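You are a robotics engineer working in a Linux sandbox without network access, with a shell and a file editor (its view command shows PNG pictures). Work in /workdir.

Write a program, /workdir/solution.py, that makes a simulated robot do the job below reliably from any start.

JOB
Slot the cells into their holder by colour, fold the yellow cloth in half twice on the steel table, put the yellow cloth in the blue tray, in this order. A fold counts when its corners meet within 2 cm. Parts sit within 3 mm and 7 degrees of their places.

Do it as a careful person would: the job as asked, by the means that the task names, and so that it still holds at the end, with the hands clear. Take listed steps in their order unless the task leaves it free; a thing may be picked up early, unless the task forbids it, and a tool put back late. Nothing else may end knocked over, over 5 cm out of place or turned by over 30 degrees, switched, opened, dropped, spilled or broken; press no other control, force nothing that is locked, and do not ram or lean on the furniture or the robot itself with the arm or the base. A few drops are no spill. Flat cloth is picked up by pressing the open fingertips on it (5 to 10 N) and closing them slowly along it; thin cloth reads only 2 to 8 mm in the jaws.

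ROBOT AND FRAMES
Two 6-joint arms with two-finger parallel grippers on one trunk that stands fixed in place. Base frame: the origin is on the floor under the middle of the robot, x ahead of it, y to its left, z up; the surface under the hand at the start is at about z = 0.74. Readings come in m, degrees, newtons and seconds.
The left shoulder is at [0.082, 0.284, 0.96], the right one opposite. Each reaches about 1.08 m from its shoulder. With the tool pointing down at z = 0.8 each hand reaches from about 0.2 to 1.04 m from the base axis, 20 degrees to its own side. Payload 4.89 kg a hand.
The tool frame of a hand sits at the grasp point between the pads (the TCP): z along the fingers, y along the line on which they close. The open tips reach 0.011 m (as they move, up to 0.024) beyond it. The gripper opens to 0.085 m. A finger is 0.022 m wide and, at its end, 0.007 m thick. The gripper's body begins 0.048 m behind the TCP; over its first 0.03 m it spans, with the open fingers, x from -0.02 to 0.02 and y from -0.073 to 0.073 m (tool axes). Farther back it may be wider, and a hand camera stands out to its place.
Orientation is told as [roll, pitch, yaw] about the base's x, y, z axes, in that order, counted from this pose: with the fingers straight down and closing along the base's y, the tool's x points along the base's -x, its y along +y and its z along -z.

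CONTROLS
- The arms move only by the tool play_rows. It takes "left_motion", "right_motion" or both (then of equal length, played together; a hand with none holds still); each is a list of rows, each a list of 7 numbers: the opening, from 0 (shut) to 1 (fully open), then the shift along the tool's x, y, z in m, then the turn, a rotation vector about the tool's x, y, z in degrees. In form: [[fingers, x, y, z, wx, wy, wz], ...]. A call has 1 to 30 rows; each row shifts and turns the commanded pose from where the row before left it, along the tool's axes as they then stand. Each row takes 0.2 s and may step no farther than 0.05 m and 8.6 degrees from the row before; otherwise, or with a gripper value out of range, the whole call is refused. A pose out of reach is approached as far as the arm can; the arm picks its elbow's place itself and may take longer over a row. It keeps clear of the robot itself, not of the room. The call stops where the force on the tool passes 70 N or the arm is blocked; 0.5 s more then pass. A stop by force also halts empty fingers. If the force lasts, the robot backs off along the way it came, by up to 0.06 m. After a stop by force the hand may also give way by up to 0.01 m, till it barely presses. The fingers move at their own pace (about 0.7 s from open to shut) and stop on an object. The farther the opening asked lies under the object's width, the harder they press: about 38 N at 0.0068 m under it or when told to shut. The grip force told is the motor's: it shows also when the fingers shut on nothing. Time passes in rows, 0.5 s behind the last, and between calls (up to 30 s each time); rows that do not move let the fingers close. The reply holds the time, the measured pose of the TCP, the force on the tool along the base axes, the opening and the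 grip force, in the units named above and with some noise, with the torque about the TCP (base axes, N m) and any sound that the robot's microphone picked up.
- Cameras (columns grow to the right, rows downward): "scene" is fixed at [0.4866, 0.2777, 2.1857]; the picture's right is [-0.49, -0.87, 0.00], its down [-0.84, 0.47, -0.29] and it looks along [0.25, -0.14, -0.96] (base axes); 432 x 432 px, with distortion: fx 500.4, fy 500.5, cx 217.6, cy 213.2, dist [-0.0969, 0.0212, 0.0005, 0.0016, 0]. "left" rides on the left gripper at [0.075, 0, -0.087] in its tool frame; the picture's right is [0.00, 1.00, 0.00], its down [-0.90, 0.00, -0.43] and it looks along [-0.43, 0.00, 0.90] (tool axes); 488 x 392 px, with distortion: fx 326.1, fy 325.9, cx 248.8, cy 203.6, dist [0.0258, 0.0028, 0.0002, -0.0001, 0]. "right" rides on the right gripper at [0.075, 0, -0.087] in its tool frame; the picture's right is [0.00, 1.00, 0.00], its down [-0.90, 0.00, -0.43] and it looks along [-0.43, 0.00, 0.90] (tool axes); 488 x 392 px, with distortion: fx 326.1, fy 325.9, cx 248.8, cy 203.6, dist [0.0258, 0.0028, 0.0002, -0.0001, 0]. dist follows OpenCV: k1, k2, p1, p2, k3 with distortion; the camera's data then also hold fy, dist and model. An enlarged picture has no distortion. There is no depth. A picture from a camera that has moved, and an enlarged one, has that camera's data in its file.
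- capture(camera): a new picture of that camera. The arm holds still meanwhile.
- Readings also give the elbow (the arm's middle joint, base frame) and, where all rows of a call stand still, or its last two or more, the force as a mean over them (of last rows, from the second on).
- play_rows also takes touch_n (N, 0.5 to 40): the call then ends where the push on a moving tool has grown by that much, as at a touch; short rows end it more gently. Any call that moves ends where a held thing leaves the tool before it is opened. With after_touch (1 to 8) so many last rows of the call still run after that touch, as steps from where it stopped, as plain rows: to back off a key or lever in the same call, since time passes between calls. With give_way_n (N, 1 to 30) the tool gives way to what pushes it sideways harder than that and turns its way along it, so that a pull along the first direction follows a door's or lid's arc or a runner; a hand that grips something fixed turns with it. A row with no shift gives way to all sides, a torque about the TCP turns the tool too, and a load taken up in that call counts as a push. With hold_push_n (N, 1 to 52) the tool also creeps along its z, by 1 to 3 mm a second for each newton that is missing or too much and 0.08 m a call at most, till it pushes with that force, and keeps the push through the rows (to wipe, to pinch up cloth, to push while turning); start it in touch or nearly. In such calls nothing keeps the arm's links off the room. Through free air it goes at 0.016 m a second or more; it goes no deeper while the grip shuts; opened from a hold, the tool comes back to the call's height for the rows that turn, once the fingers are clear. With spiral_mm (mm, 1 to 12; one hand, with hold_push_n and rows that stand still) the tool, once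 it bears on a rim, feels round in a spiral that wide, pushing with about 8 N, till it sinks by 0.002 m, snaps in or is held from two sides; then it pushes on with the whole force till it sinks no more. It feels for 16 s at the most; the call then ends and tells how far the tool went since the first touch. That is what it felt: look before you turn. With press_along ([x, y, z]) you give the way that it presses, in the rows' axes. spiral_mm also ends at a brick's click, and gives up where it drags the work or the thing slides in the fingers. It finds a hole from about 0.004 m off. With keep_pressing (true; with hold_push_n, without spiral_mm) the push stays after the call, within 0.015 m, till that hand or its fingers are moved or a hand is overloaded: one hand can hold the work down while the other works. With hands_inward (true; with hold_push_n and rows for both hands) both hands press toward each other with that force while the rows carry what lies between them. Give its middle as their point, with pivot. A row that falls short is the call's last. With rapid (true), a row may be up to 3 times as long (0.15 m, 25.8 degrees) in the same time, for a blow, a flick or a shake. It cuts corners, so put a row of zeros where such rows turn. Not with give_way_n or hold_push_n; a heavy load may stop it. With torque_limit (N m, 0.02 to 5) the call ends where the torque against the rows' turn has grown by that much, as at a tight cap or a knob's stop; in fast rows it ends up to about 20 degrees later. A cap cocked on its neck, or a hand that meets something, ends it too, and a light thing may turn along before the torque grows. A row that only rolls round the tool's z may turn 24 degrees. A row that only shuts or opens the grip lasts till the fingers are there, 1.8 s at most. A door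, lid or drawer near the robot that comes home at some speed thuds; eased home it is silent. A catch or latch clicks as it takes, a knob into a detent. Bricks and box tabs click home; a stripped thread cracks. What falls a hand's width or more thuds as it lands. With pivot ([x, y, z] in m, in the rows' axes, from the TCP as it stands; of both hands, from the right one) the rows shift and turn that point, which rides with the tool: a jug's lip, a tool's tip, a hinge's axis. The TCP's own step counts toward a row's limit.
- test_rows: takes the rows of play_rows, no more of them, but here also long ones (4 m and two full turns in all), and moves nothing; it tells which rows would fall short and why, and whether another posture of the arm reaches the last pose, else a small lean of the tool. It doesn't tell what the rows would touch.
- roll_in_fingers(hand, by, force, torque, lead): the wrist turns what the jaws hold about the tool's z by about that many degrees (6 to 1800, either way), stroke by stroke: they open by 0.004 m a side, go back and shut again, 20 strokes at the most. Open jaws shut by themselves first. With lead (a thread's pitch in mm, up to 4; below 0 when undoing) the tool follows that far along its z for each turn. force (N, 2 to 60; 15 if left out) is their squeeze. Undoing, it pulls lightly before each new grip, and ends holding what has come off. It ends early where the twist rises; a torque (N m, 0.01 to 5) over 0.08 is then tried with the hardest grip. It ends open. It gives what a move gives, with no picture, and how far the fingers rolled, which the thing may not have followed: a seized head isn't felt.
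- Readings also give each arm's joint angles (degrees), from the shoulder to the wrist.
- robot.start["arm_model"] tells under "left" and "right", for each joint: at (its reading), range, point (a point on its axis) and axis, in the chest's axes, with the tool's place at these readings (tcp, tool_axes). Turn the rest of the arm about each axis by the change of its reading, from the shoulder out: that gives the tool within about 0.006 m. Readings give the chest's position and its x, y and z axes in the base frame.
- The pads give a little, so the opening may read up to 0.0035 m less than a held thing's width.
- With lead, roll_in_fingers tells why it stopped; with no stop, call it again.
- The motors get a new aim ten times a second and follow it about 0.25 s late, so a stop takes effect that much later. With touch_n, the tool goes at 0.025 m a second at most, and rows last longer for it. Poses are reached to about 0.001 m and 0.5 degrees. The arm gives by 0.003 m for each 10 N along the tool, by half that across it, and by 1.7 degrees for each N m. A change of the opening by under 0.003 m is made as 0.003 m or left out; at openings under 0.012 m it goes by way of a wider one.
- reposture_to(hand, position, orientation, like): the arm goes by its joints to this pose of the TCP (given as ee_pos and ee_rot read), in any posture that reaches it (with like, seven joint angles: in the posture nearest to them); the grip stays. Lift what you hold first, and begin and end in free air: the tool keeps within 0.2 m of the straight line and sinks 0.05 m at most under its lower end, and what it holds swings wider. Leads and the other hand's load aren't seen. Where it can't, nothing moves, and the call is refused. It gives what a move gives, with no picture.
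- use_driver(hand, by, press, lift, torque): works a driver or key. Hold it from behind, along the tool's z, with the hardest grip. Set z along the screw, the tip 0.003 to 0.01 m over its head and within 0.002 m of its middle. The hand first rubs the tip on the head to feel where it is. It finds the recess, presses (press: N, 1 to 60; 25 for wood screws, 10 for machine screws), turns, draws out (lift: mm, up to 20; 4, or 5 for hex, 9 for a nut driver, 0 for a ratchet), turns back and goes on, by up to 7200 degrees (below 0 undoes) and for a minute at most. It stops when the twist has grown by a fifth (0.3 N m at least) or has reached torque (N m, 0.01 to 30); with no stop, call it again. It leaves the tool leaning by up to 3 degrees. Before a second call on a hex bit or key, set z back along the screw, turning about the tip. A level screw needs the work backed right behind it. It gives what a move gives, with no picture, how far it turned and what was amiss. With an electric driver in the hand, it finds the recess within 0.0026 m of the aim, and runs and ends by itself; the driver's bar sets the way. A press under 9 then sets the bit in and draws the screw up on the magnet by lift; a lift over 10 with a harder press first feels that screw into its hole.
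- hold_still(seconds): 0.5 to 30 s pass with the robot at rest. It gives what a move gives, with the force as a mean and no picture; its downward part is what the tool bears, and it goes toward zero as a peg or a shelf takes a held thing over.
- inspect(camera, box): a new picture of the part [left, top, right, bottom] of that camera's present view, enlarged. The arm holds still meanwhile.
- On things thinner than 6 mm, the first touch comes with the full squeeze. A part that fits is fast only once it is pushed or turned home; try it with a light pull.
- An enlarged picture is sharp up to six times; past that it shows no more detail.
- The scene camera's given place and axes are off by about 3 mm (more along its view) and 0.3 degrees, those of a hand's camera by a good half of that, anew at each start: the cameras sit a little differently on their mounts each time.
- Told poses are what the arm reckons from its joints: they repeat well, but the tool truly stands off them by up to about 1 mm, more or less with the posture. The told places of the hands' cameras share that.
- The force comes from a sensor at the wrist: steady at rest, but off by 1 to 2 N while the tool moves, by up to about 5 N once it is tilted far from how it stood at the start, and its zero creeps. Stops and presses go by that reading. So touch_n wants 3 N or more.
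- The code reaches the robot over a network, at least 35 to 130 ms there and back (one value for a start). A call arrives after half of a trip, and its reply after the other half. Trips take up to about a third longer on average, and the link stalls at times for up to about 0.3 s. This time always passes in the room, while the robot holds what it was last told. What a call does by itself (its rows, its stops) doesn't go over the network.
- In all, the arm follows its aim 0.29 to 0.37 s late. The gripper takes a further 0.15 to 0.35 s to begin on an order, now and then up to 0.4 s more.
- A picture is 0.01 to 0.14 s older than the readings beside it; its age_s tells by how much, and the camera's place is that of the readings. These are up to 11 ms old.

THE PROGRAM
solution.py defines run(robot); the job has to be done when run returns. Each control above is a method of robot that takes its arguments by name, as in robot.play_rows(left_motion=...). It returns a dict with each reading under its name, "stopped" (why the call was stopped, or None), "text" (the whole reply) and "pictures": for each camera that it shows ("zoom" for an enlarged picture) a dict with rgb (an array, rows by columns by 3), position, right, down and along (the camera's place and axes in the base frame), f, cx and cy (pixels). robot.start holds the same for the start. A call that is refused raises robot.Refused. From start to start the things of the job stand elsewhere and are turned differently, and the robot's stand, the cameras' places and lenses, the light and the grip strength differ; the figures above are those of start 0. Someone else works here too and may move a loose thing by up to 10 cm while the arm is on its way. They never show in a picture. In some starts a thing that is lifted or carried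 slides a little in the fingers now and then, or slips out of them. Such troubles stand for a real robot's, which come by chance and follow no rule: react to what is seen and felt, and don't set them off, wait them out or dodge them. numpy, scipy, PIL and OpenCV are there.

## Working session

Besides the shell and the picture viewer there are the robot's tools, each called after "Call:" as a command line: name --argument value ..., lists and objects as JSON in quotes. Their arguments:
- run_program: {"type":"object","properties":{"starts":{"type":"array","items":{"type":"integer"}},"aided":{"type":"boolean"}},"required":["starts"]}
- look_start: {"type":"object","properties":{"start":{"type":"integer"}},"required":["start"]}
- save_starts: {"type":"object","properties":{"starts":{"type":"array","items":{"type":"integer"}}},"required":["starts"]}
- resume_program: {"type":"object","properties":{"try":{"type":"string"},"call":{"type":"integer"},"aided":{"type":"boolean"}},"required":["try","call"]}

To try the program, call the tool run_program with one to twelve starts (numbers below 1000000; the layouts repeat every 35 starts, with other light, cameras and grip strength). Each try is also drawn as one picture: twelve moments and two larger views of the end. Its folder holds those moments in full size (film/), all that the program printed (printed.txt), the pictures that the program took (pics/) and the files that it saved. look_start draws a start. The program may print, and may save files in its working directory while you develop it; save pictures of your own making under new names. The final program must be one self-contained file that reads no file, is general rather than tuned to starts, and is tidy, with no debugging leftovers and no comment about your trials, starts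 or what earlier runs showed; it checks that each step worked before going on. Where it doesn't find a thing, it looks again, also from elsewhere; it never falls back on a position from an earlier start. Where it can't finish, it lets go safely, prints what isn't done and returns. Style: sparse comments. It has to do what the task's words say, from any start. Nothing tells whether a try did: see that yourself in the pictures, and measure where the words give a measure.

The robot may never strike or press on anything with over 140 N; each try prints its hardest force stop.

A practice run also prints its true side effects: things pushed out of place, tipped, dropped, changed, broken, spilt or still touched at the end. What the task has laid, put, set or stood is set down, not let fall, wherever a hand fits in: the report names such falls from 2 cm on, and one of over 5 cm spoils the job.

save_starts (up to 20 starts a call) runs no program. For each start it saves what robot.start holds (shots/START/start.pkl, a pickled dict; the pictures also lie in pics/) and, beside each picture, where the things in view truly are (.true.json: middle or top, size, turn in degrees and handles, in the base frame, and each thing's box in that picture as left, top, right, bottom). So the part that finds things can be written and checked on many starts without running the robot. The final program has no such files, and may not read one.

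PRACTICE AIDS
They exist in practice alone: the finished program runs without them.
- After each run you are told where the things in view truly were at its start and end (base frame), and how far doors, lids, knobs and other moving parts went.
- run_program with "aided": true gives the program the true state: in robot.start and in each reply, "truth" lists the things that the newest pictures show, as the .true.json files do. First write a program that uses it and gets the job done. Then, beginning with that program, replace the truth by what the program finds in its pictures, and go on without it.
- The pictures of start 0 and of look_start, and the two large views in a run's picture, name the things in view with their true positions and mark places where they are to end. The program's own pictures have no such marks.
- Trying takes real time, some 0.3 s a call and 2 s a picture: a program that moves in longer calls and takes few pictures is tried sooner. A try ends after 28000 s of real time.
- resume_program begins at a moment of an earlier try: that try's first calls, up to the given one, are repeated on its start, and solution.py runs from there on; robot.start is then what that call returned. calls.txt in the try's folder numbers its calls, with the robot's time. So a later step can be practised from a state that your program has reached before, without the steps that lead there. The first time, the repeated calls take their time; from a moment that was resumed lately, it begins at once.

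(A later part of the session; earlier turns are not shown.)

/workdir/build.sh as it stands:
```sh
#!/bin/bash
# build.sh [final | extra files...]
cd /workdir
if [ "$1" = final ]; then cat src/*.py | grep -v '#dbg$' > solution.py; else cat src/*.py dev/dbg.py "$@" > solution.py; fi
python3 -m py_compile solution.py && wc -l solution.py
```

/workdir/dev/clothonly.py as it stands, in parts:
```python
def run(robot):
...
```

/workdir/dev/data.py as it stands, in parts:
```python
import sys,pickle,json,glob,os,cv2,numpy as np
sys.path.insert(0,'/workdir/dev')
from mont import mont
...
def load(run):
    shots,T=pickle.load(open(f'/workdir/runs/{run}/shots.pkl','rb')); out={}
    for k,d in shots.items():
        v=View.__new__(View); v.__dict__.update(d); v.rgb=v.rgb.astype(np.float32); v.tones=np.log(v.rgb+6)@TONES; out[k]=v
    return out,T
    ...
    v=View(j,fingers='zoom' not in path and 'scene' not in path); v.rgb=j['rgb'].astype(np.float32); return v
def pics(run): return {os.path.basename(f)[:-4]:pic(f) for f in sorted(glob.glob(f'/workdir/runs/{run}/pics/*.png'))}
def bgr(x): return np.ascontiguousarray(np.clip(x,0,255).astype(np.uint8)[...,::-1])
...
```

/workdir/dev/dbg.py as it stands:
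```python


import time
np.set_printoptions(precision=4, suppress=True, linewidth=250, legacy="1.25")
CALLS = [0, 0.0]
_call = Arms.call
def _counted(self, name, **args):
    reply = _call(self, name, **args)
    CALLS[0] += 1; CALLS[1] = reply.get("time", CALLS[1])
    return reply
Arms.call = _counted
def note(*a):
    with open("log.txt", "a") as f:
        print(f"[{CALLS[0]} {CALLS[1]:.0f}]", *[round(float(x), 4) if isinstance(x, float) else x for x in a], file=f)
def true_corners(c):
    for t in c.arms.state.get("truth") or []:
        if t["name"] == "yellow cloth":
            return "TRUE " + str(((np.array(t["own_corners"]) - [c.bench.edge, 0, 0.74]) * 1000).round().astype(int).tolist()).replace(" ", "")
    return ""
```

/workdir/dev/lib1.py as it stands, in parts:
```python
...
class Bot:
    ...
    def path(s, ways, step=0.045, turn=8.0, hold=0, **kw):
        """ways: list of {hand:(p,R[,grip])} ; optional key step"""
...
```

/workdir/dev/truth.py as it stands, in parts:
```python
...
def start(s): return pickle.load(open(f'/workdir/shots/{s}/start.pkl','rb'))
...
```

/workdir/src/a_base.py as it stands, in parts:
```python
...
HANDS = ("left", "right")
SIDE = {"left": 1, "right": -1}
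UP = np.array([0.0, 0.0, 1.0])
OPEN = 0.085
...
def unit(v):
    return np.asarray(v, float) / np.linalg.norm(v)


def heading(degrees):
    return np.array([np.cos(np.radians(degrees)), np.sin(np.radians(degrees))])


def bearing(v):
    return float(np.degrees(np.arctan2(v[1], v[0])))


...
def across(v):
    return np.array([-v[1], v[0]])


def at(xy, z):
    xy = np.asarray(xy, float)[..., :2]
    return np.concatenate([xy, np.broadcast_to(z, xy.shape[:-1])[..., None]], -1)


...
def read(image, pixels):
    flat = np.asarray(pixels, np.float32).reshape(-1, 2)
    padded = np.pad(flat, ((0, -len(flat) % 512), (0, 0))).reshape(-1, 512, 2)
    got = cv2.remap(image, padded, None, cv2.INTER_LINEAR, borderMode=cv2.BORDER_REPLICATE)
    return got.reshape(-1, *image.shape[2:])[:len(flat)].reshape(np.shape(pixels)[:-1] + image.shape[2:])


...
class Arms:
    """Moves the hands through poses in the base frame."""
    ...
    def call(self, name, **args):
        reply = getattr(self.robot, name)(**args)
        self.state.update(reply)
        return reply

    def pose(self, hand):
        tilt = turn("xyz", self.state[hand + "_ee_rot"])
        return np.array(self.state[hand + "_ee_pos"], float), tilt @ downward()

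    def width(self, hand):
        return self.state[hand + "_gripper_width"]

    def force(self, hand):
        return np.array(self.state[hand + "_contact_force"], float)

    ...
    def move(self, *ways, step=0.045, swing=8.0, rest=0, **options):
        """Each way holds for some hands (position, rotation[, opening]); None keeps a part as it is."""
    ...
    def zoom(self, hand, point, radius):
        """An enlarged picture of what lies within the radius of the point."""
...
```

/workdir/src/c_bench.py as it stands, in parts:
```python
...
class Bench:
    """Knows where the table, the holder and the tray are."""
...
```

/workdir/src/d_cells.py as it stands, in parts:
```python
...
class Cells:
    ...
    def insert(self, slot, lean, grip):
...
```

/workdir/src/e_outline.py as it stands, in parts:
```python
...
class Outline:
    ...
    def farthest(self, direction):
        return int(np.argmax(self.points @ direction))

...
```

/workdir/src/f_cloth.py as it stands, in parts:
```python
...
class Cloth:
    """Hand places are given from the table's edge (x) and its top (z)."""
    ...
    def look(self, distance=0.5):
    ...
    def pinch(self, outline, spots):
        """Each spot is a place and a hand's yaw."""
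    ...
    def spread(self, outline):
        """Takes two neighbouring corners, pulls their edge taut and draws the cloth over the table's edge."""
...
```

```bash
cd /workdir && for s in 6 1 22 16; do echo == $s; cut -c1-250 runs/023_start$s/log.txt | tail -n +3 | head -42; done
```

```text
== 6
[26 45] edge 0.6698
[30 53] look [ 0.1978 -0.0078] [0.2517 0.181 ] -7.4755 0.6755 TRUE [[226,45,1],[271,-61,1],[211,-102,1],[104,98,1]]
[30 53]   halfway 0.1574 [0.0149, 0.0068, 0.0204] [-0.49, 0.206] 0.3101
[30 53] spread 1.3977 [array([0.7814, 0.0737]), array([ 0.8636, -0.0802])] 28.1
[32 58]   agreed 0.9728
[35 67]   widths [0.0023, 0.002]
[36 70]   widths [0.0023, 0.0016]
[41 75]   stretch 0.2505 4.1
[42 80]   widths [0.0023, 0.0016]
[46 89] look [0.201  0.0113] [0.2774 0.3191] 0.8832 0.8721 TRUE [[75,167,5],[73,-150,1],[297,-141,22],[300,143,6]]
[46 89]   halfway 0.3159 [0.0051, 0.0008, 0.0009] [-0.1, -0.069] 0.778
[46 89]   halfway 0.3159 [0.0051, 0.0008, 0.0009] [-0.1, -0.069] 0.778
[46 89] first {'left': (array([0.8975, 0.1366]), -90.24846849737223), 'right': (array([ 0.8963, -0.1241]), 89.75153150262777)}
[48 94]   agreed 0.9143
[51 105]   widths [0.004, 0.0029]
[52 109]   widths [0.0023, 0.0029]
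[53 113]   widths [0.0023, 0.0029]
[57 124] look [0.1129 0.0057] [0.1712 0.335 ] 0.1928 0.9096 TRUE [[55,172,6],[41,-141,2],[46,-160,1],[29,148,4]]
[57 124]   halfway 0.3077 [0.0021, 0.0131, 0.0012] [-0.046, -0.015] 0.5259
[57 124] spread 0.362 [array([0.7176, 0.133 ]), array([ 0.7315, -0.1404])] 2.901
[59 127]   agreed 0.969
[62 140]   widths [0.0059, 0.0029]
[63 144]   widths [0.0029, 0.0029]
[66 146]   stretch 0.2618 8.9
[67 151]   widths [0.0029, 0.0029]
[71 163] look [ 0.2871 -0.0016] [0.1248 0.3374] 3.8404 0.8084 TRUE [[304,161,6],[277,-134,20],[284,-136,5],[279,142,7]]
[73 164] look [ 0.2903 -0.0028] [0.1253 0.3357] 5.9327 0.8058 TRUE [[304,161,6],[277,-134,20],[284,-136,5],[279,142,7]]
[73 164]   halfway 0.3239 [0.0049, 0.0104, 0.0189] [-0.017, -0.575] 0.3417
[73 164] spread 1.0119 [array([0.9038, 0.1313]), array([ 0.9564, -0.1497])] 10.6054
[73 164] TROUBLE it is out of reach
[78 176] look [ 0.2908 -0.0026] [0.1251 0.3365] 5.9301 0.8059 TRUE [[304,161,6],[277,-134,20],[284,-136,5],[279,142,7]]
[78 176]   halfway 0.325 [0.0048, 0.0106, 0.0189] [-0.015, -0.579] 0.3418
[78 176] spread 1.0437 [array([0.9039, 0.1314]), array([ 0.9568, -0.15  ])] 10.6561
[78 176] TROUBLE it is out of reach
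[83 187] look [ 0.2922 -0.0023] [0.1255 0.3359] 6.3283 0.8065 TRUE [[304,161,6],[277,-134,20],[284,-136,5],[279,142,7]]
[83 187]   halfway 0.324 [0.0043, 0.0103, 0.019] [-0.009, -0.58] 0.3426
[83 187] spread 1.0714 [array([0.9042, 0.1319]), array([ 0.9574, -0.1498])] 10.6852
[83 187] TROUBLE it is out of reach
[88 197] look [ 0.2867 -0.0024] [0.1242 0.3382] 4.1027 0.8072 TRUE [[304,161,6],[277,-134,20],[284,-136,5],[279,142,7]]
[88 197]   halfway 0.3249 [0.0049, 0.011, 0.0192] [-0.015, -0.569] 0.3418
[88 197] spread 1.0991 [array([0.9037, 0.1317]), array([ 0.9566, -0.1499])] 10.633
[88 197] TROUBLE it is out of reach
== 1
[26 41] edge 0.57
[30 48] look [ 0.1711 -0.0441] [0.2453 0.1726] 8.2547 0.6686 TRUE [[183,42,2],[265,-63,1],[208,-127,1],[38,20,1]]
[30 48]   halfway 0.1009 [0.0056, 0.0048, 0.0076] [-0.333, 0.651] 0.2854
[30 48] spread 0.4193 [array([0.6308, 0.0049]), array([ 0.7587, -0.1059])] 49.0979
[32 52]   agreed 0.9452
[35 63]   widths [0.0025, 0.0031]
[36 66]   widths [0.0025, 0.0031]
[40 70]   stretch 0.2117 3.8
[41 75]   widths [0.0025, 0.0031]
[45 84] look [0.1923 0.0238] [0.2816 0.3138] -2.4399 0.8578 TRUE [[82,188,1],[45,-127,1],[301,-142,1],[297,123,2]]
[45 84]   halfway 0.3107 [0.0052, 0.0008, 0.0008] [-0.084, -0.064] 0.764
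[45 84]   halfway 0.3107 [0.0052, 0.0008, 0.0008] [-0.084, -0.064] 0.764
[45 84] first {'left': (array([0.803 , 0.1386]), -96.80412502431054), 'right': (array([ 0.7729, -0.1178]), 83.19587497568946)}
[47 88]   agreed 0.969
[50 99]   widths [0.0053, 0.0048]
[51 103]   widths [0.0025, 0.0025]
[52 106]   widths [0.0025, 0.0025]
[56 118] look [0.1176 0.0016] [0.1572 0.3146] -0.2233 0.9691 TRUE [[43,159,2],[42,-154,2],[43,-157,1],[45,156,1]]
[56 118] slide [0.6876 0.0016] -0.2233 [0.7025 0.    ] 90.2233
[63 132] look [0.1341 0.0019] [0.3099 0.157 ] -1.2615 0.965 TRUE [[-21,-72,-13],[285,-78,2],[289,-78,1],[-20,-67,-13]]
[63 132] second 0.0242 0.0054 0.0585
[66 142]   widths [0.0028, 0.0028]
[67 146]   widths [0.0025, 0.0028]
[69 154]   widths [0.0025, 0.0028]
[71 154]   corners {'left': array([0.0429, 0.0632]), 'right': array([ 0.0573, -0.0939])} 5.2449 0.0862 -0.0124 TRUE [[91,-69,81],[56,-95,5],[54,-93,5],[91,-66,78]]
[74 155]   corners {'left': array([0.0433, 0.0631]), 'right': array([ 0.0579, -0.0942])} 5.3078 0.0867 -0.0127 TRUE [[100,-88,62],[56,-95,5],[54,-93,5],[100,-85,59]]
[80 168] look [ 0.1255 -0.0107] [0.157  0.1591] 5.2755 0.9733 TRUE [[62,-94,6],[55,-95,1],[53,-93,2],[62,-91,5]]
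[80 168] slide [ 0.6926 -0.012 ] 5.2755 [0.6494 0.    ] -50.2755
[87 180] look [ 0.0813 -0.0014] [0.1565 0.1605] -45.0 0.9697 TRUE [[-23,-4,6],[-28,-1,-1],[-27,2,-1],[-20,-3,4]]
[90 190]   widths [0.0048]
[92 197]   widths [0.0045]
[93 197]   tray (array([ 0.787, -0.349]), 0.0) None
[100 213] look [ 0.215 -0.347] [0.1694 0.1591] 2.6004 0.8885 TRUE [[155,-419,15],[144,-420,6],[144,-418,10],[157,-417,13]]
[100 213] settle 0.0888
[101 213] END TRUE [[155,-419,15],[144,-420,6],[144,-418,10],[157,-417,13]]
== 22
[26 42] edge 0.57
[30 51] look [ 0.1695 -0.1699] [0.2482 0.1702] 5.6057 0.6938 TRUE [[180,-98,1],[274,-176,1],[228,-243,1],[37,-95,1]]
[30 51]   halfway 0.1103 [0.0058, 0.0057, 0.0093] [-0.373, 0.583] 0.2954
[30 51] spread 1.1265 [array([ 0.6284, -0.1138]), array([ 0.7746, -0.2315])] 51.1778
[32 56]   agreed 0.9405
[35 63]   widths [0.0023, 0.0021]
[36 66]   widths [0.0023, 0.0021]
[38 68]   stretch 0.2302 3.1
[39 73]   widths [0.0023, 0.0021]
[43 83] look [ 0.1708 -0.0714] [0.2953 0.2737] -10.0847 0.7777 TRUE [[126,53,4],[4,-152,1],[274,-224,14],[300,50,8]]
[43 83]   halfway 0.1718 [0.001, 0.0167, 0.0005] [0.502, -0.007] 0.6336
[43 83] spread 0.8955 [array([0.7002, 0.0259]), array([ 0.5988, -0.1421])] -31.1235
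[45 88]   agreed 0.9405
[48 100]   widths [0.0057, 0.0023]
[49 103] TROUBLE stopped in row 12 (left hand): the held thing left the tool; the commanded pose is now the measured one
[55 123] look [ 0.1483 -0.0725] [0.2555 0.1516] -11.4105 0.6009 TRUE [[46,-97,2],[264,-92,1],[107,-88,8],[50,28,2]]
[55 123]   halfway 0.1004 [0.008, 0.0135, 0.023] [0.019, 0.26] 0.2346
[55 123] spread 0.3395 [array([0.6295, 0.0011]), array([ 0.6602, -0.1165])] 14.638
[57 127]   agreed 0.9476
[60 141]   widths [0.0052, 0.0039]
[61 142] TROUBLE stopped in row 4 (left hand): the held thing left the tool; the commanded pose is now the measured one
[67 165] look [ 0.1473 -0.0558] [0.2231 0.1418] 8.9625 0.7161 TRUE [[170,-88,21],[184,-77,1],[69,-105,1],[115,-94,34]]
[67 165]   halfway 0.1309 [0.0045, 0.0079, 0.0132] [0.101, -0.705] 0.2284
[67 165] spread 0.1827 [array([ 0.6449, -0.0189]), array([ 0.7284, -0.1023])] 45.0144
[69 168]   agreed 0.9714
[71 171] TROUBLE a hand fell short of its goal
[73 172] END TRUE [[168,-90,11],[181,-80,1],[68,-104,1],[123,-77,29]]
== 16
[26 42] edge 0.57
[30 50] look [ 0.1891 -0.0433] [0.2482 0.1739] -23.8634 0.6754 TRUE [[230,0,1],[262,-101,1],[197,-138,1],[119,83,1]]
[30 50]   halfway 0.1045 [0.0074, 0.0043, 0.0112] [-0.296, 0.551] 0.2938
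[30 50] spread 1.3305 [array([0.6948, 0.0575]), array([ 0.7562, -0.1142])] 19.6663
[32 53]   agreed 0.9619
[35 61]   widths [0.0024, 0.0019]
[36 64]   widths [0.0024, 0.0019]
[39 67]   stretch 0.234 8.65
[40 72]   widths [0.0024, 0.0024]
[44 82] look [0.1888 0.023 ] [0.2838 0.3152] -10.9997 0.8737 TRUE [[103,201,2],[18,-103,1],[281,-147,10],[297,130,7]]
[44 82]   halfway 0.3117 [0.0067, 0.0022, 0.001] [0.017, -0.062] 0.7874
[44 82] spread 1.2245 [array([0.6861, 0.1772]), array([ 0.6114, -0.0885])] -15.7203
[46 86]   agreed 0.9571
[49 93]   widths [0.0024, 0.0059]
[50 96]   widths [0.0024, 0.0019]
[53 99]   stretch 0.2643 3.2
[54 104]   widths [0.0024, 0.0019]
[58 113] look [0.1932 0.0323] [0.2889 0.3154] -11.4788 0.9124 TRUE [[285,147,3],[282,-132,4],[21,-89,1],[99,209,4]]
[58 113]   halfway 0.3062 [0.005, 0.0035, 0.0017] [0.006, -0.039] 0.838
[58 113]   halfway 0.3062 [0.005, 0.0035, 0.0017] [0.006, -0.039] 0.838
[58 113] first {'left': (array([0.8182, 0.1592]), -104.42869467166634), 'right': (array([ 0.7485, -0.1097]), 75.57130532833366)}
[60 117]   agreed 0.9881
[63 128]   widths [0.0049, 0.0024]
[64 132]   widths [0.0024, 0.0024]
[65 136]   widths [0.0024, 0.0024]
[69 146] look [0.1198 0.0012] [0.1597 0.3232] -1.3319 0.9571 TRUE [[46,156,1],[40,-158,1],[41,-155,7],[47,153,6]]
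[69 146] slide [0.6898 0.0012] -1.3319 [0.7025 0.    ] 91.3319
[76 161] look [ 0.138  -0.0008] [0.3148 0.1586] -0.2116 0.9684 TRUE [[-15,-74,-12],[291,-77,1],[288,-76,7],[-18,-75,1]]
[76 161] slide [ 0.7079 -0.0008] 89.7884 [0.7025 0.    ] 0.2116
[83 172] look [0.1358 0.0005] [0.3133 0.1589] 0.4293 0.9636 TRUE [[-14,-75,-15],[290,-74,1],[286,-73,6],[-19,-76,-3]]
[83 172] second 0.0191 -0.0007 0.0594
[86 182]   widths [0.0024, 0.0035]
[87 186]   widths [0.0024, 0.0032]
[89 195]   widths [0.0024, 0.0032]
[91 195]   corners {'left': array([0.0334, 0.0577]), 'right': array([ 0.0514, -0.09  ])} 6.9486 0.0726 -0.0074 TRUE [[91,-73,75],[55,-91,21],[50,-94,1],[93,-74,74]]
[94 196]   corners {'left': array([0.034 , 0.0576]), 'right': array([ 0.0511, -0.0904])} 6.5975 0.0729 -0.0079 TRUE [[90,-80,56],[55,-91,21],[50,-94,1],[92,-81,55]]
[100 209] look [ 0.1161 -0.004 ] [0.1575 0.1681] 9.6129 0.9545 TRUE [[50,-87,10],[53,-97,13],[55,-97,1],[53,-84,13]]
[100 209] slide [ 0.6824 -0.0067] 9.6129 [0.6494 0.    ] -54.6129
[107 221] look [ 0.0847 -0.0022] [0.1577 0.1699] -44.9995 0.9553 TRUE [[-22,4,8],[-28,-6,11],[-27,-7,-2],[-18,3,12]]
[110 231]   widths [0.0049]
[112 238]   widths [0.0041]
[113 238]   tray (array([ 0.788, -0.3  ]), 0.0) None
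```

View /workdir/runs/023_start1/film.png

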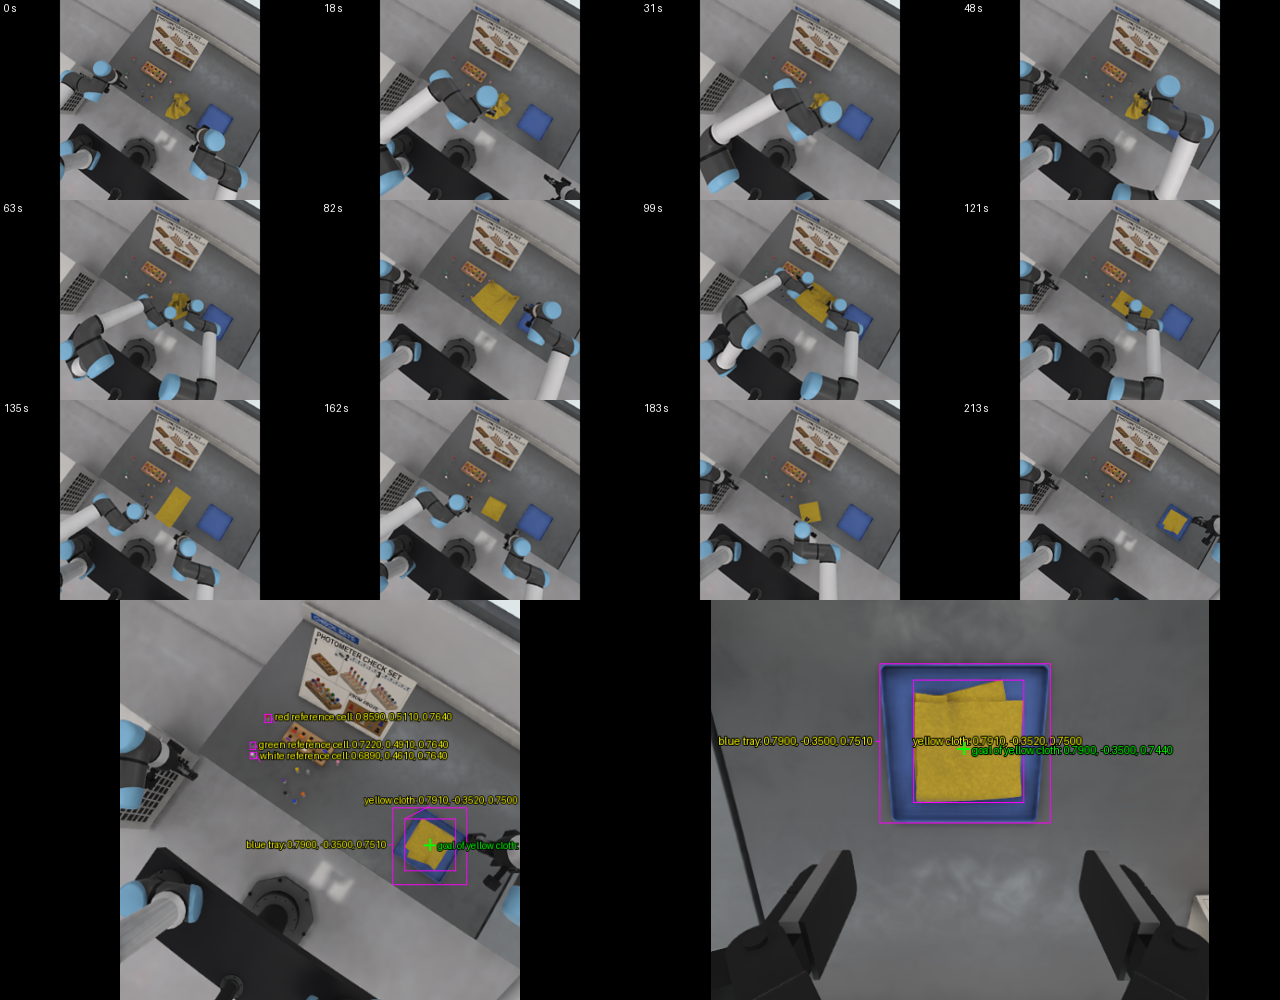

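```bash
cd /workdir && ls runs/023_start6/pics/*.png | xargs -n1 basename | tr '\n' ' '; echo; ls runs/023_start22/pics/*.png | xargs -n1 basename | tr '\n' ' '; echo; ls runs/023_start16/pics/*.png | xargs -n1 basename | tr '\n' ' '; echo;  ls runs/023_start1/pics/*.png | xargs -n1 basename | tr '\n' ' '
cat > dev/late.py <<'E'
import sys,glob,os
sys.path.insert(0,'/workdir/dev')
import cv2,numpy as np
# late.py out cols scale run:from:to ...
out,cols,scale=sys.argv[1],int(sys.argv[2]),float(sys.argv[3]); ims=[]
for a in sys.argv[4:]:
    run,*r=a.split(':'); lo,hi=int(r[0]),int(r[1]) if len(r)>1 else 99999
    for f in sorted(glob.glob(f'/workdir/runs/{run}/pics/*.png'),key=lambda f:int(os.path.basename(f).split('_')[0])):
        n=int(os.path.basename(f).split('_')[0])
        if lo<=n<=hi:
            im=cv2.resize(cv2.imread(f),(int(488*scale),int(392*scale)),interpolation=cv2.INTER_AREA); cv2.putText(im,run[4:]+' '+os.path.basename(f)[:-4],(3,13),0,0.45,(0,255,0),1); ims.append(im)
while len(ims)%cols: ims.append(0*ims[0])
cv2.imwrite(out,np.vstack([np.hstack(ims[i:i+cols]) for i in range(0,len(ims),cols)]))
E
python3 dev/late.py view/a.png 4 0.85 023_start6:39:80 023_start22:39:90
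```

```text
000_left.png 000_right.png 000_scene.png 002_left.png 003_right.png 005_left.png 006_right.png 009_left.png 010_right.png 018_left.png 020_left.png 021_right.png 024_left.png 025_right.png 027_left.png 028_right.png 038_right.png 040_left.png 059_right.png 062_left.png 074_right.png 077_left.png 092_right.png 094_right.png 100_right.png 106_right.png 112_right.png 118_right.png 122_right.png 
000_left.png 000_right.png 000_scene.png 002_left.png 003_right.png 005_left.png 006_right.png 009_left.png 010_right.png 017_left.png 020_left.png 021_right.png 023_left.png 024_right.png 027_left.png 028_right.png 038_right.png 041_left.png 056_right.png 058_left.png 072_right.png 075_left.png 088_right.png 090_left.png 094_right.png 
000_left.png 000_right.png 000_scene.png 002_left.png 003_right.png 005_left.png 006_right.png 009_left.png 010_right.png 018_left.png 020_left.png 021_right.png 024_left.png 025_right.png 027_left.png 028_right.png 038_right.png 040_left.png 057_right.png 060_left.png 076_right.png 079_left.png 091_right.png 100_right.png 108_right.png 117_left.png 118_right.png 120_left.png 121_right.png 128_right.png 136_right.png 143_right.png 151_right.png 152_right.png 
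000_left.png 000_right.png 000_scene.png 002_left.png 003_right.png 005_left.png 006_right.png 009_left.png 010_right.png 017_left.png 020_left.png 021_right.png 023_left.png 024_right.png 027_left.png 028_right.png 038_right.png 040_left.png 058_right.png 061_left.png 073_right.png 082_right.png 092_left.png 093_right.png 095_left.png 096_right.png 103_right.png 111_right.png 119_right.png 127_right.png 128_right.png 
```

View /workdir/view/a.png

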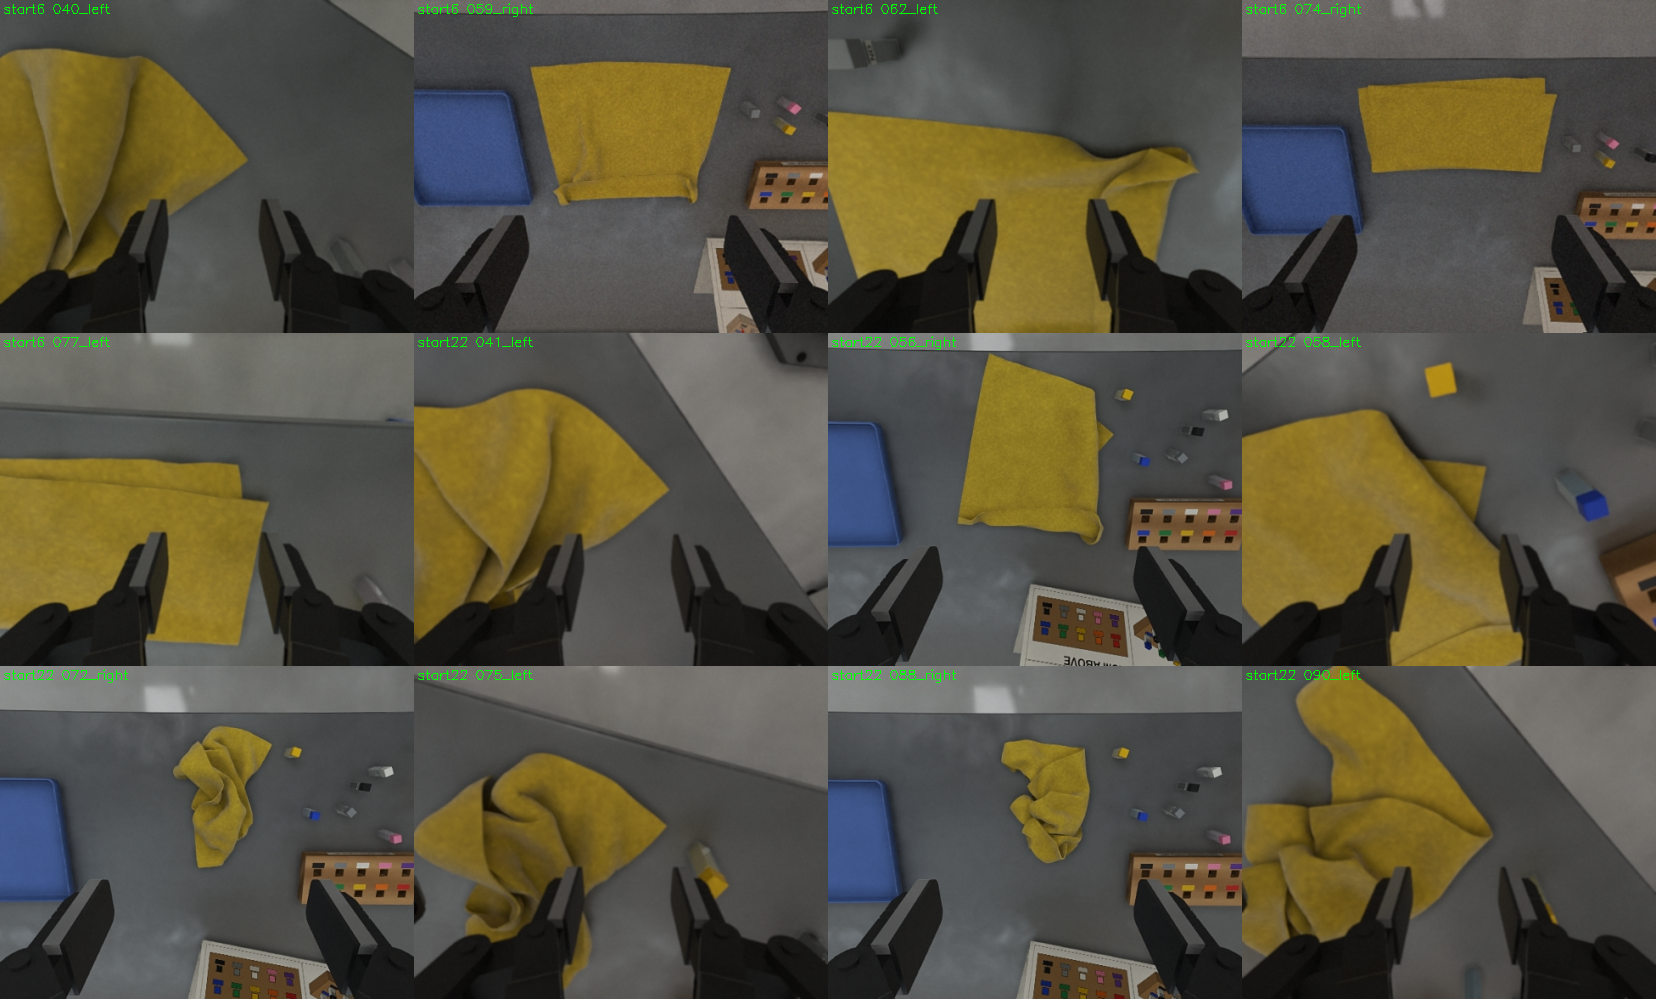

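```bash
cd /workdir && python3 - <<'E'
import pickle
s=pickle.load(open('shots/0/start.pkl','rb'))
m={h:{"point":[list(map(float,s['arm_model'][h]['point'][0]))]} for h in ('left','right')}
print(m)
for k in (1,6,22): 
    t=pickle.load(open(f'shots/{k}/start.pkl','rb')); print(t['arm_model']['left']['point'][0], t['chest position'])
open('dev/resume.py','w').write(f'''

def resumed(robot, E, Y):
    st = dict(robot.start); st["arm_model"] = {m!r}
    pics = {{}}
    for h in HANDS:
        rep = robot.capture(camera=h); pics[h] = rep["pictures"][h]; st.update(rep)
    st["pictures"] = pics
    robot.start = st
    arms = Arms(robot); bench = Bench(arms)
    for h in HANDS:
        if st[h + "_gripper_force"] > 10: arms.opening[h] = 0.0
    bench.top, bench.edge = 0.7394, E - 0.010
    bench.tray = np.array([E + 0.207, Y - 0.34]), 0.0
    bench.holder = np.array([E + 0.279, Y + 0.31, 0.7654]), 0.0
    return arms, bench
def truth_of(arms, name="yellow cloth"):
    return next((t for t in arms.state.get("truth") or [] if t["name"] == name), None)
''')
E
cat > dev/x1.py <<'E'

def run(robot):
    global PINCH
    arms, bench = resumed(robot, 0.58, -0.01)
    c = Cloth(arms, bench); c.middle = np.array([0.76, 0.02]); top = bench.top
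    for w in (0.018, 0.024, 0.030, 0.036):
        PINCH = w
        o = c.look()
        ends = [o[o.farthest(heading(o.yaw + 180 - 45 * SIDE[h]))] for h in HANDS]
        v = unit(ends[0] - ends[1]); u = -across(v); yaw = bearing(u)
        spots = {h: (e - SIDE[h] * v * (w / 2 + 0.006) + u * 0.009, yaw) for h, e in zip(HANDS, ends)}
        try:
            over = c.pinch(o, spots)
            for h in HANDS: arms.zoom(h, arms.pose(h)[0] - 0.015 * UP, 0.035)
            arms.move({h: p[:2] for h, p in over(0.04).items()}, step=0.015)
            for h in HANDS: arms.zoom(h, arms.pose(h)[0] - 0.015 * UP, 0.035)
            for i in range(14):
                arms.move({h: (arms.pose(h)[0] + at(v, 0) * SIDE[h] * 0.002, None) for h in HANDS})
                pull = (arms.force("right") - arms.force("left"))[:2] @ v / 2
                note(w, "pull", np.linalg.norm(arms.pose("left")[0] - arms.pose("right")[0]), pull, arms.width("left"), arms.width("right"))
                if pull > 8: break
        except Trouble as t:
            note("TROUBLE", t)
        arms.move({h: (at(arms.pose(h)[0], top + 0.027), None) for h in HANDS}, step=0.015)
        arms.call("play_rows", **{h + "_motion": [[f * (w + 0.006) / OPEN, 0, SIDE[h] * (w + 0.006) / 12, 0, 0, 0, 0] for f in np.linspace(0, 1, 7)[1:]] + [[(w + 0.006) / OPEN] + [0] * 6] * 2 for h in HANDS}, hold_push_n=4)
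        arms.opening.update({h: w + 0.006 for h in HANDS})
        arms.move({h: (arms.pose(h)[0] + 0.1 * UP, None) for h in HANDS})
    c.look()
E
./build.sh dev/resume.py dev/x1.py
```

```text
{'left': {'point': [[0.06, 0.42, 0.0]]}, 'right': {'point': [[0.06, -0.42, 0.0]]}}
[0.06, 0.42, 0.0] [-0.0, -0.0001, 0.96]
[0.06, 0.42, 0.0] [-0.0001, 0.0, 0.9599]
[0.06, 0.42, 0.0] [0.0001, -0.0, 0.96]
1409 solution.py
```

Call:
resume_program --try "023_start1" --call 45 --aided true

```text
start 1: the program crashed; ended at 93 s after 9 calls; force stops 1, the hardest at 89 N; side effects: cel orange is still touched; picture: runs/024_start1/film.png
truly, at the start (base frame, m): red reference cell middle [0.859, 0.511, 0.764], turned 95.0 degrees; orange reference cell middle [0.67, 0.192, 0.764], turned 160.0 degrees; yellow reference cell middle [0.74, 0.27, 0.764], turned -51.0 degrees; green reference cell middle [0.722, 0.491, 0.764], turned -72.0 degrees; blue reference cell middle [0.627, 0.205, 0.764], turned 122.0 degrees; purple reference cell middle [0.672, 0.29, 0.764], turned 136.0 degrees; pink reference cell middle [0.86, 0.135, 0.764], turned -57.0 degrees; white reference cell middle [0.689, 0.461, 0.764], turned 90.0 degrees; black reference cell middle [0.633, 0.253, 0.764], turned 58.0 degrees; yellow cloth middle [0.759, -0.023, 0.758], its own corners [[0.753, 0.042, 0.742], [0.835, -0.063, 0.741], [0.778, -0.127, 0.741], [0.608, 0.02, 0.741]], 31% lying open; steel table top [0.974, -0.01, 0.74], turned -90.0 degrees; cel tray top [0.79, -0.35, 0.744], turned -90.0 degrees; wooden cell holder middle [0.86, 0.3, 0.753], turned -90.0 degrees; blue tray middle [0.79, -0.35, 0.751], turned -90.0 degrees
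truly, at the end (base frame, m): red reference cell middle [0.859, 0.511, 0.764], turned 95.0 degrees; orange reference cell middle [0.674, 0.192, 0.764], turned 161.0 degrees; yellow reference cell middle [0.74, 0.27, 0.764], turned -51.0 degrees; green reference cell middle [0.722, 0.491, 0.764], turned -72.0 degrees; blue reference cell middle [0.627, 0.205, 0.764], turned 122.0 degrees; purple reference cell middle [0.672, 0.29, 0.764], turned 136.0 degrees; pink reference cell middle [0.862, 0.147, 0.764], turned -57.0 degrees; white reference cell middle [0.689, 0.461, 0.764], turned 90.0 degrees; grey reference cell middle [0.757, 0.228, 0.764], turned -155.0 degrees; black reference cell middle [0.633, 0.253, 0.764], turned 58.0 degrees; yellow cloth middle [0.773, 0.011, 0.744], its own corners [[0.652, 0.188, 0.741], [0.615, -0.127, 0.741], [0.871, -0.142, 0.741], [0.867, 0.123, 0.742]], 79% lying open; steel table top [0.974, -0.01, 0.74], turned -90.0 degrees; cel tray top [0.79, -0.35, 0.744], turned -90.0 degrees; wooden cell holder middle [0.86, 0.3, 0.753], turned -90.0 degrees; blue tray middle [0.79, -0.35, 0.751], turned -90.0 degrees
Traceback (most recent call last):
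  File "solution.py", line 1405, in run
    arms.move({h: (at(arms.pose(h)[0], top + 0.027), None) for h in HANDS}, step=0.015)
    ~~~~~~~~~^^^^^^^^^^^^^^^^^^^^^^^^^^^^^^^^^^^^^^^^^^^^^^^^^^^^^^^^^^^^^^^^^^^^^^^^^^
  File "solution.py", line 244, in move
    raise Trouble(reply["stopped"])
<run_path>.Trouble: stopped in row 3 (left hand): the force on the tool passed its limit at 89 N (the readings are from after the stop); the commanded pose is now the measured one
```

```bash
cd /workdir && for s in 3 12 19 26; do tail -1 runs/020_start$s/calls.txt; tail -2 runs/020_start$s/log.txt | cut -c1-150; done
python3 - <<'E'
s=open('/workdir/dev/x1.py').read()
s=s.replace("resumed(robot, 0.58, -0.01)","resumed(robot, 0.58, -0.06)").replace("c.middle = np.array([0.76, 0.02]); top = bench.top","c.middle = np.array([0.76, -0.08]); top = bench.top\n    c.spread(c.look())")
open('/workdir/dev/x1.py','w').write(s)
E
./build.sh dev/resume.py dev/x1.py
```

```text
208 341.9 s capture
[208 342]   check 8 [-0.0013 -0.0003  0.    ] 0.7491 0.0104
[208 342]   check 9 [-0.0016 -0.0001  0.    ] 0.7993 0.0145
188 309.2 s capture
[188 309]   check 8 [ 0.0025 -0.0015  0.    ] 0.7981 0.0304
[188 309]   check 9 [ 0.0023 -0.0003  0.    ] 0.8131 0.0396
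385 648.6 s capture
[385 648]   check 8 [-0.001   0.0005  0.    ] 0.7812 0.0486
[385 648]   check 9 [-0.0004  0.0018  0.    ] 0.8286 0.0608
444 786.8 s capture
[444 787]   check 8 [-0.0001 -0.0018  0.    ] 0.7651 0.0374
[444 787]   check 9 [ 0.0006 -0.0012  0.    ] 0.84 0.0393
1410 solution.py
```

Call:
resume_program --try "020_start12" --call 188 --aided true

```text
start 12: the program ran to its end; ended at 459 s after 82 calls; force stops 0; side effects: none; picture: runs/025_start12/film.png
truly, at the start (base frame, m): red reference cell middle [0.848, 0.458, 0.764], turned 156.0 degrees; orange reference cell middle [0.654, 0.31, 0.764], turned 15.0 degrees; yellow reference cell middle [0.773, 0.029, 0.764], turned -69.0 degrees; green reference cell middle [0.609, 0.336, 0.764], turned -179.0 degrees; blue reference cell middle [0.702, 0.152, 0.764], turned 9.0 degrees; purple reference cell middle [0.717, 0.259, 0.764], turned -8.0 degrees; pink reference cell middle [0.742, 0.174, 0.764], turned -180.0 degrees; white reference cell middle [0.783, 0.315, 0.764], turned 4.0 degrees; grey reference cell middle [0.724, 0.063, 0.764], turned 0.0 degrees; black reference cell middle [0.648, 0.179, 0.764], turned 94.0 degrees; yellow cloth middle [0.755, -0.093, 0.758], its own corners [[0.784, -0.052, 0.741], [0.815, -0.165, 0.741], [0.724, -0.21, 0.741], [0.669, 0.032, 0.741]], 34% lying open; steel table top [0.974, -0.06, 0.74], turned -90.0 degrees; cel tray top [0.79, -0.4, 0.744], turned -90.0 degrees; wooden cell holder middle [0.86, 0.25, 0.753], turned -90.0 degrees
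truly, at the end (base frame, m): red reference cell middle [0.89, 0.329, 0.772], turned -90.0 degrees; orange reference cell middle [0.89, 0.289, 0.772], turned -90.0 degrees; yellow reference cell middle [0.89, 0.248, 0.772], turned -90.0 degrees; green reference cell middle [0.889, 0.207, 0.772], turned -91.0 degrees; blue reference cell middle [0.889, 0.168, 0.772], turned -90.0 degrees; purple reference cell middle [0.847, 0.328, 0.772], turned -90.0 degrees; pink reference cell middle [0.847, 0.288, 0.772], turned -90.0 degrees; white reference cell middle [0.847, 0.248, 0.772], turned -90.0 degrees; grey reference cell middle [0.847, 0.208, 0.772], turned -91.0 degrees; black reference cell middle [0.846, 0.169, 0.772], turned -90.0 degrees; yellow cloth middle [0.753, -0.029, 0.743], its own corners [[0.619, 0.134, 0.741], [0.607, -0.18, 0.741], [0.85, -0.188, 0.742], [0.827, 0.104, 0.745]], 81% lying open; steel table top [0.974, -0.06, 0.74], turned -90.0 degrees
```

```bash
cd /workdir; cut -c1-200 runs/025_start12/log.txt | grep -v halfway; python3 dev/late.py view/a.png 6 0.6 025_start12:0
```

```text
[3 317] look [ 0.1616 -0.101 ] [0.2475 0.2069] -19.5207 0.6484 TRUE [[214,-52,1],[245,-165,1],[154,-210,1],[99,32,1]]
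[3 317] spread 1.2445 [array([0.6706, 0.0068]), array([ 0.7167, -0.184 ])] 13.5919
[5 322]   agreed 0.9857
[8 329]   widths [0.0023, 0.0012]
[9 332]   widths [0.0023, 0.0012]
[12 335]   stretch 0.2476 3.25
[13 340]   widths [0.0023, 0.0008]
[17 348] look [ 0.1984 -0.0003] [0.2878 0.3182] -6.5697 0.8813 TRUE [[88,172,2],[38,-141,1],[291,-172,2],[293,117,3]]
[19 352]   agreed 0.969
[22 363]   widths [0.0008, 0.0]
[22 363] TROUBLE it is not in the fingers
[28 373] look [ 0.198 -0.002] [0.2868 0.3198] -6.4772 0.8852 TRUE [[87,171,2],[37,-143,1],[291,-174,2],[293,118,4]]
[30 376]   agreed 0.9738
[33 387]   widths [0.0, 0.0]
[33 387] TROUBLE it is not in the fingers
[39 397] look [ 0.1988 -0.0024] [0.2868 0.3202] -6.8787 0.8862 TRUE [[86,172,2],[37,-143,1],[290,-174,2],[292,119,4]]
[41 400]   agreed 0.9881
[44 408]   widths [0.0, 0.0]
[44 408] TROUBLE it is not in the fingers
[50 418] look [ 0.1978 -0.0023] [0.2856 0.3201] -6.693 0.8923 TRUE [[86,172,1],[37,-142,1],[289,-174,2],[290,121,4]]
[52 421]   agreed 0.9952
[55 433]   widths [0.002, 0.0082]
[61 436] 0.036 pull 0.2729 -0.2834 0.0 0.002
[62 437] 0.036 pull 0.2771 -0.4255 0.0 0.002
[63 438] 0.036 pull 0.2815 -0.3761 0.0 0.002
[64 439] 0.036 pull 0.2847 -0.0494 0.0 0.002
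[65 440] 0.036 pull 0.2881 -0.1708 0.0 0.002
[66 441] 0.036 pull 0.2925 0.2622 0.0 0.002
[67 442] 0.036 pull 0.2967 -0.0225 0.0 0.002
[68 443] 0.036 pull 0.301 -0.1364 0.0 0.002
[69 444] 0.036 pull 0.3056 -0.3266 0.0 0.002
[70 445] 0.036 pull 0.3083 0.3191 0.0 0.002
[71 446] 0.036 pull 0.3122 -0.117 0.0 0.002
[72 446] 0.036 pull 0.3169 -0.0914 0.0 0.002
[73 447] 0.036 pull 0.3216 0.1258 0.0 0.002
[74 448] 0.036 pull 0.3253 -0.0031 0.0 0.002
[80 458] look [ 0.1741 -0.0273] [0.2845 0.316 ] -1.4743 0.9001 TRUE [[49,134,1],[37,-180,1],[280,-188,2],[257,104,5]]
```

View /workdir/view/a.png

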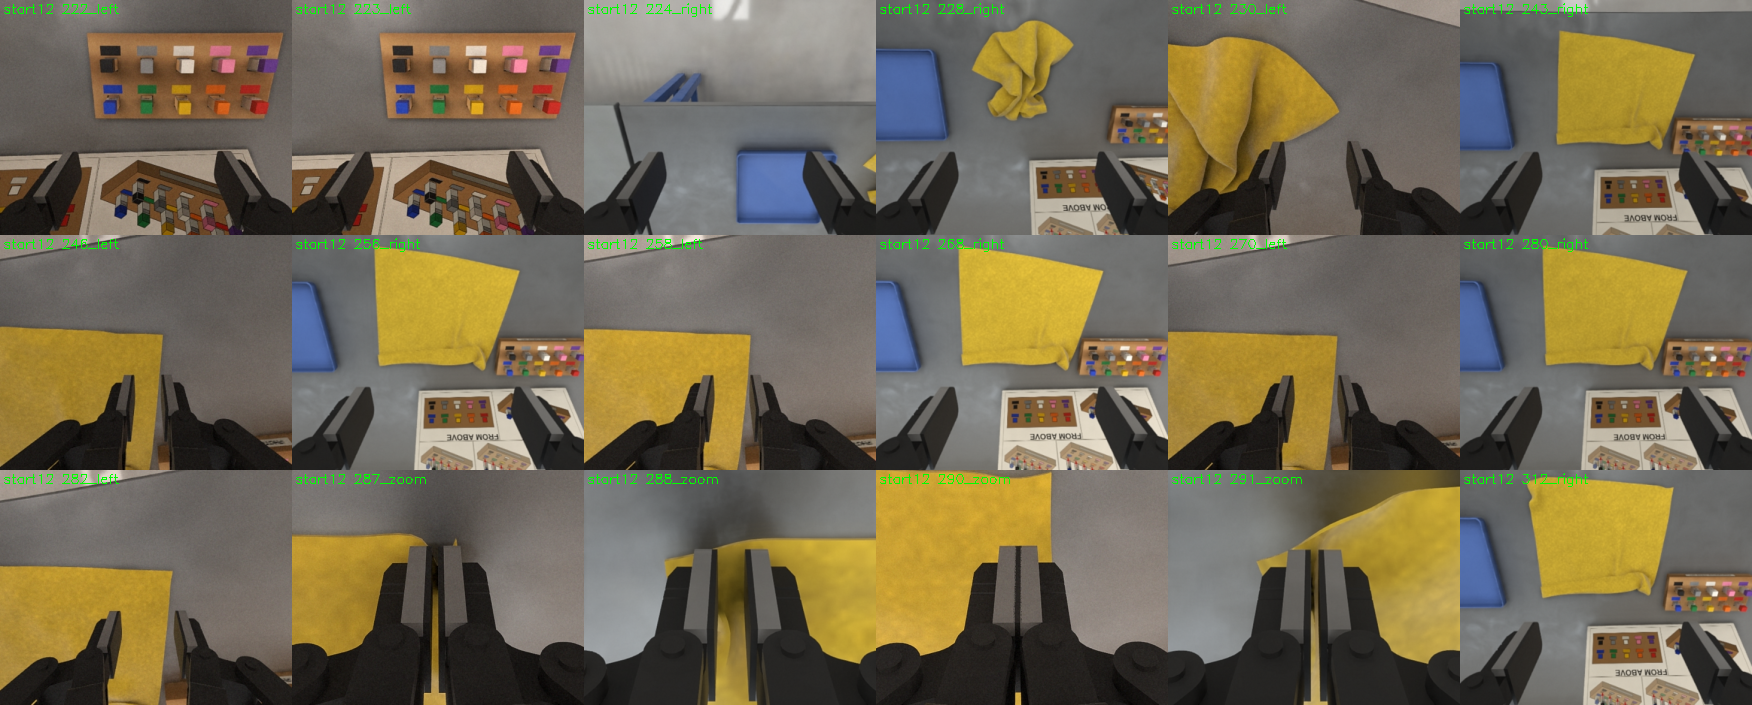

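```bash
cd /workdir && python3 dev/late.py view/a.png 4 0.9 023_start16:108:152 023_start1:92:103
```

```text
(no output)
```

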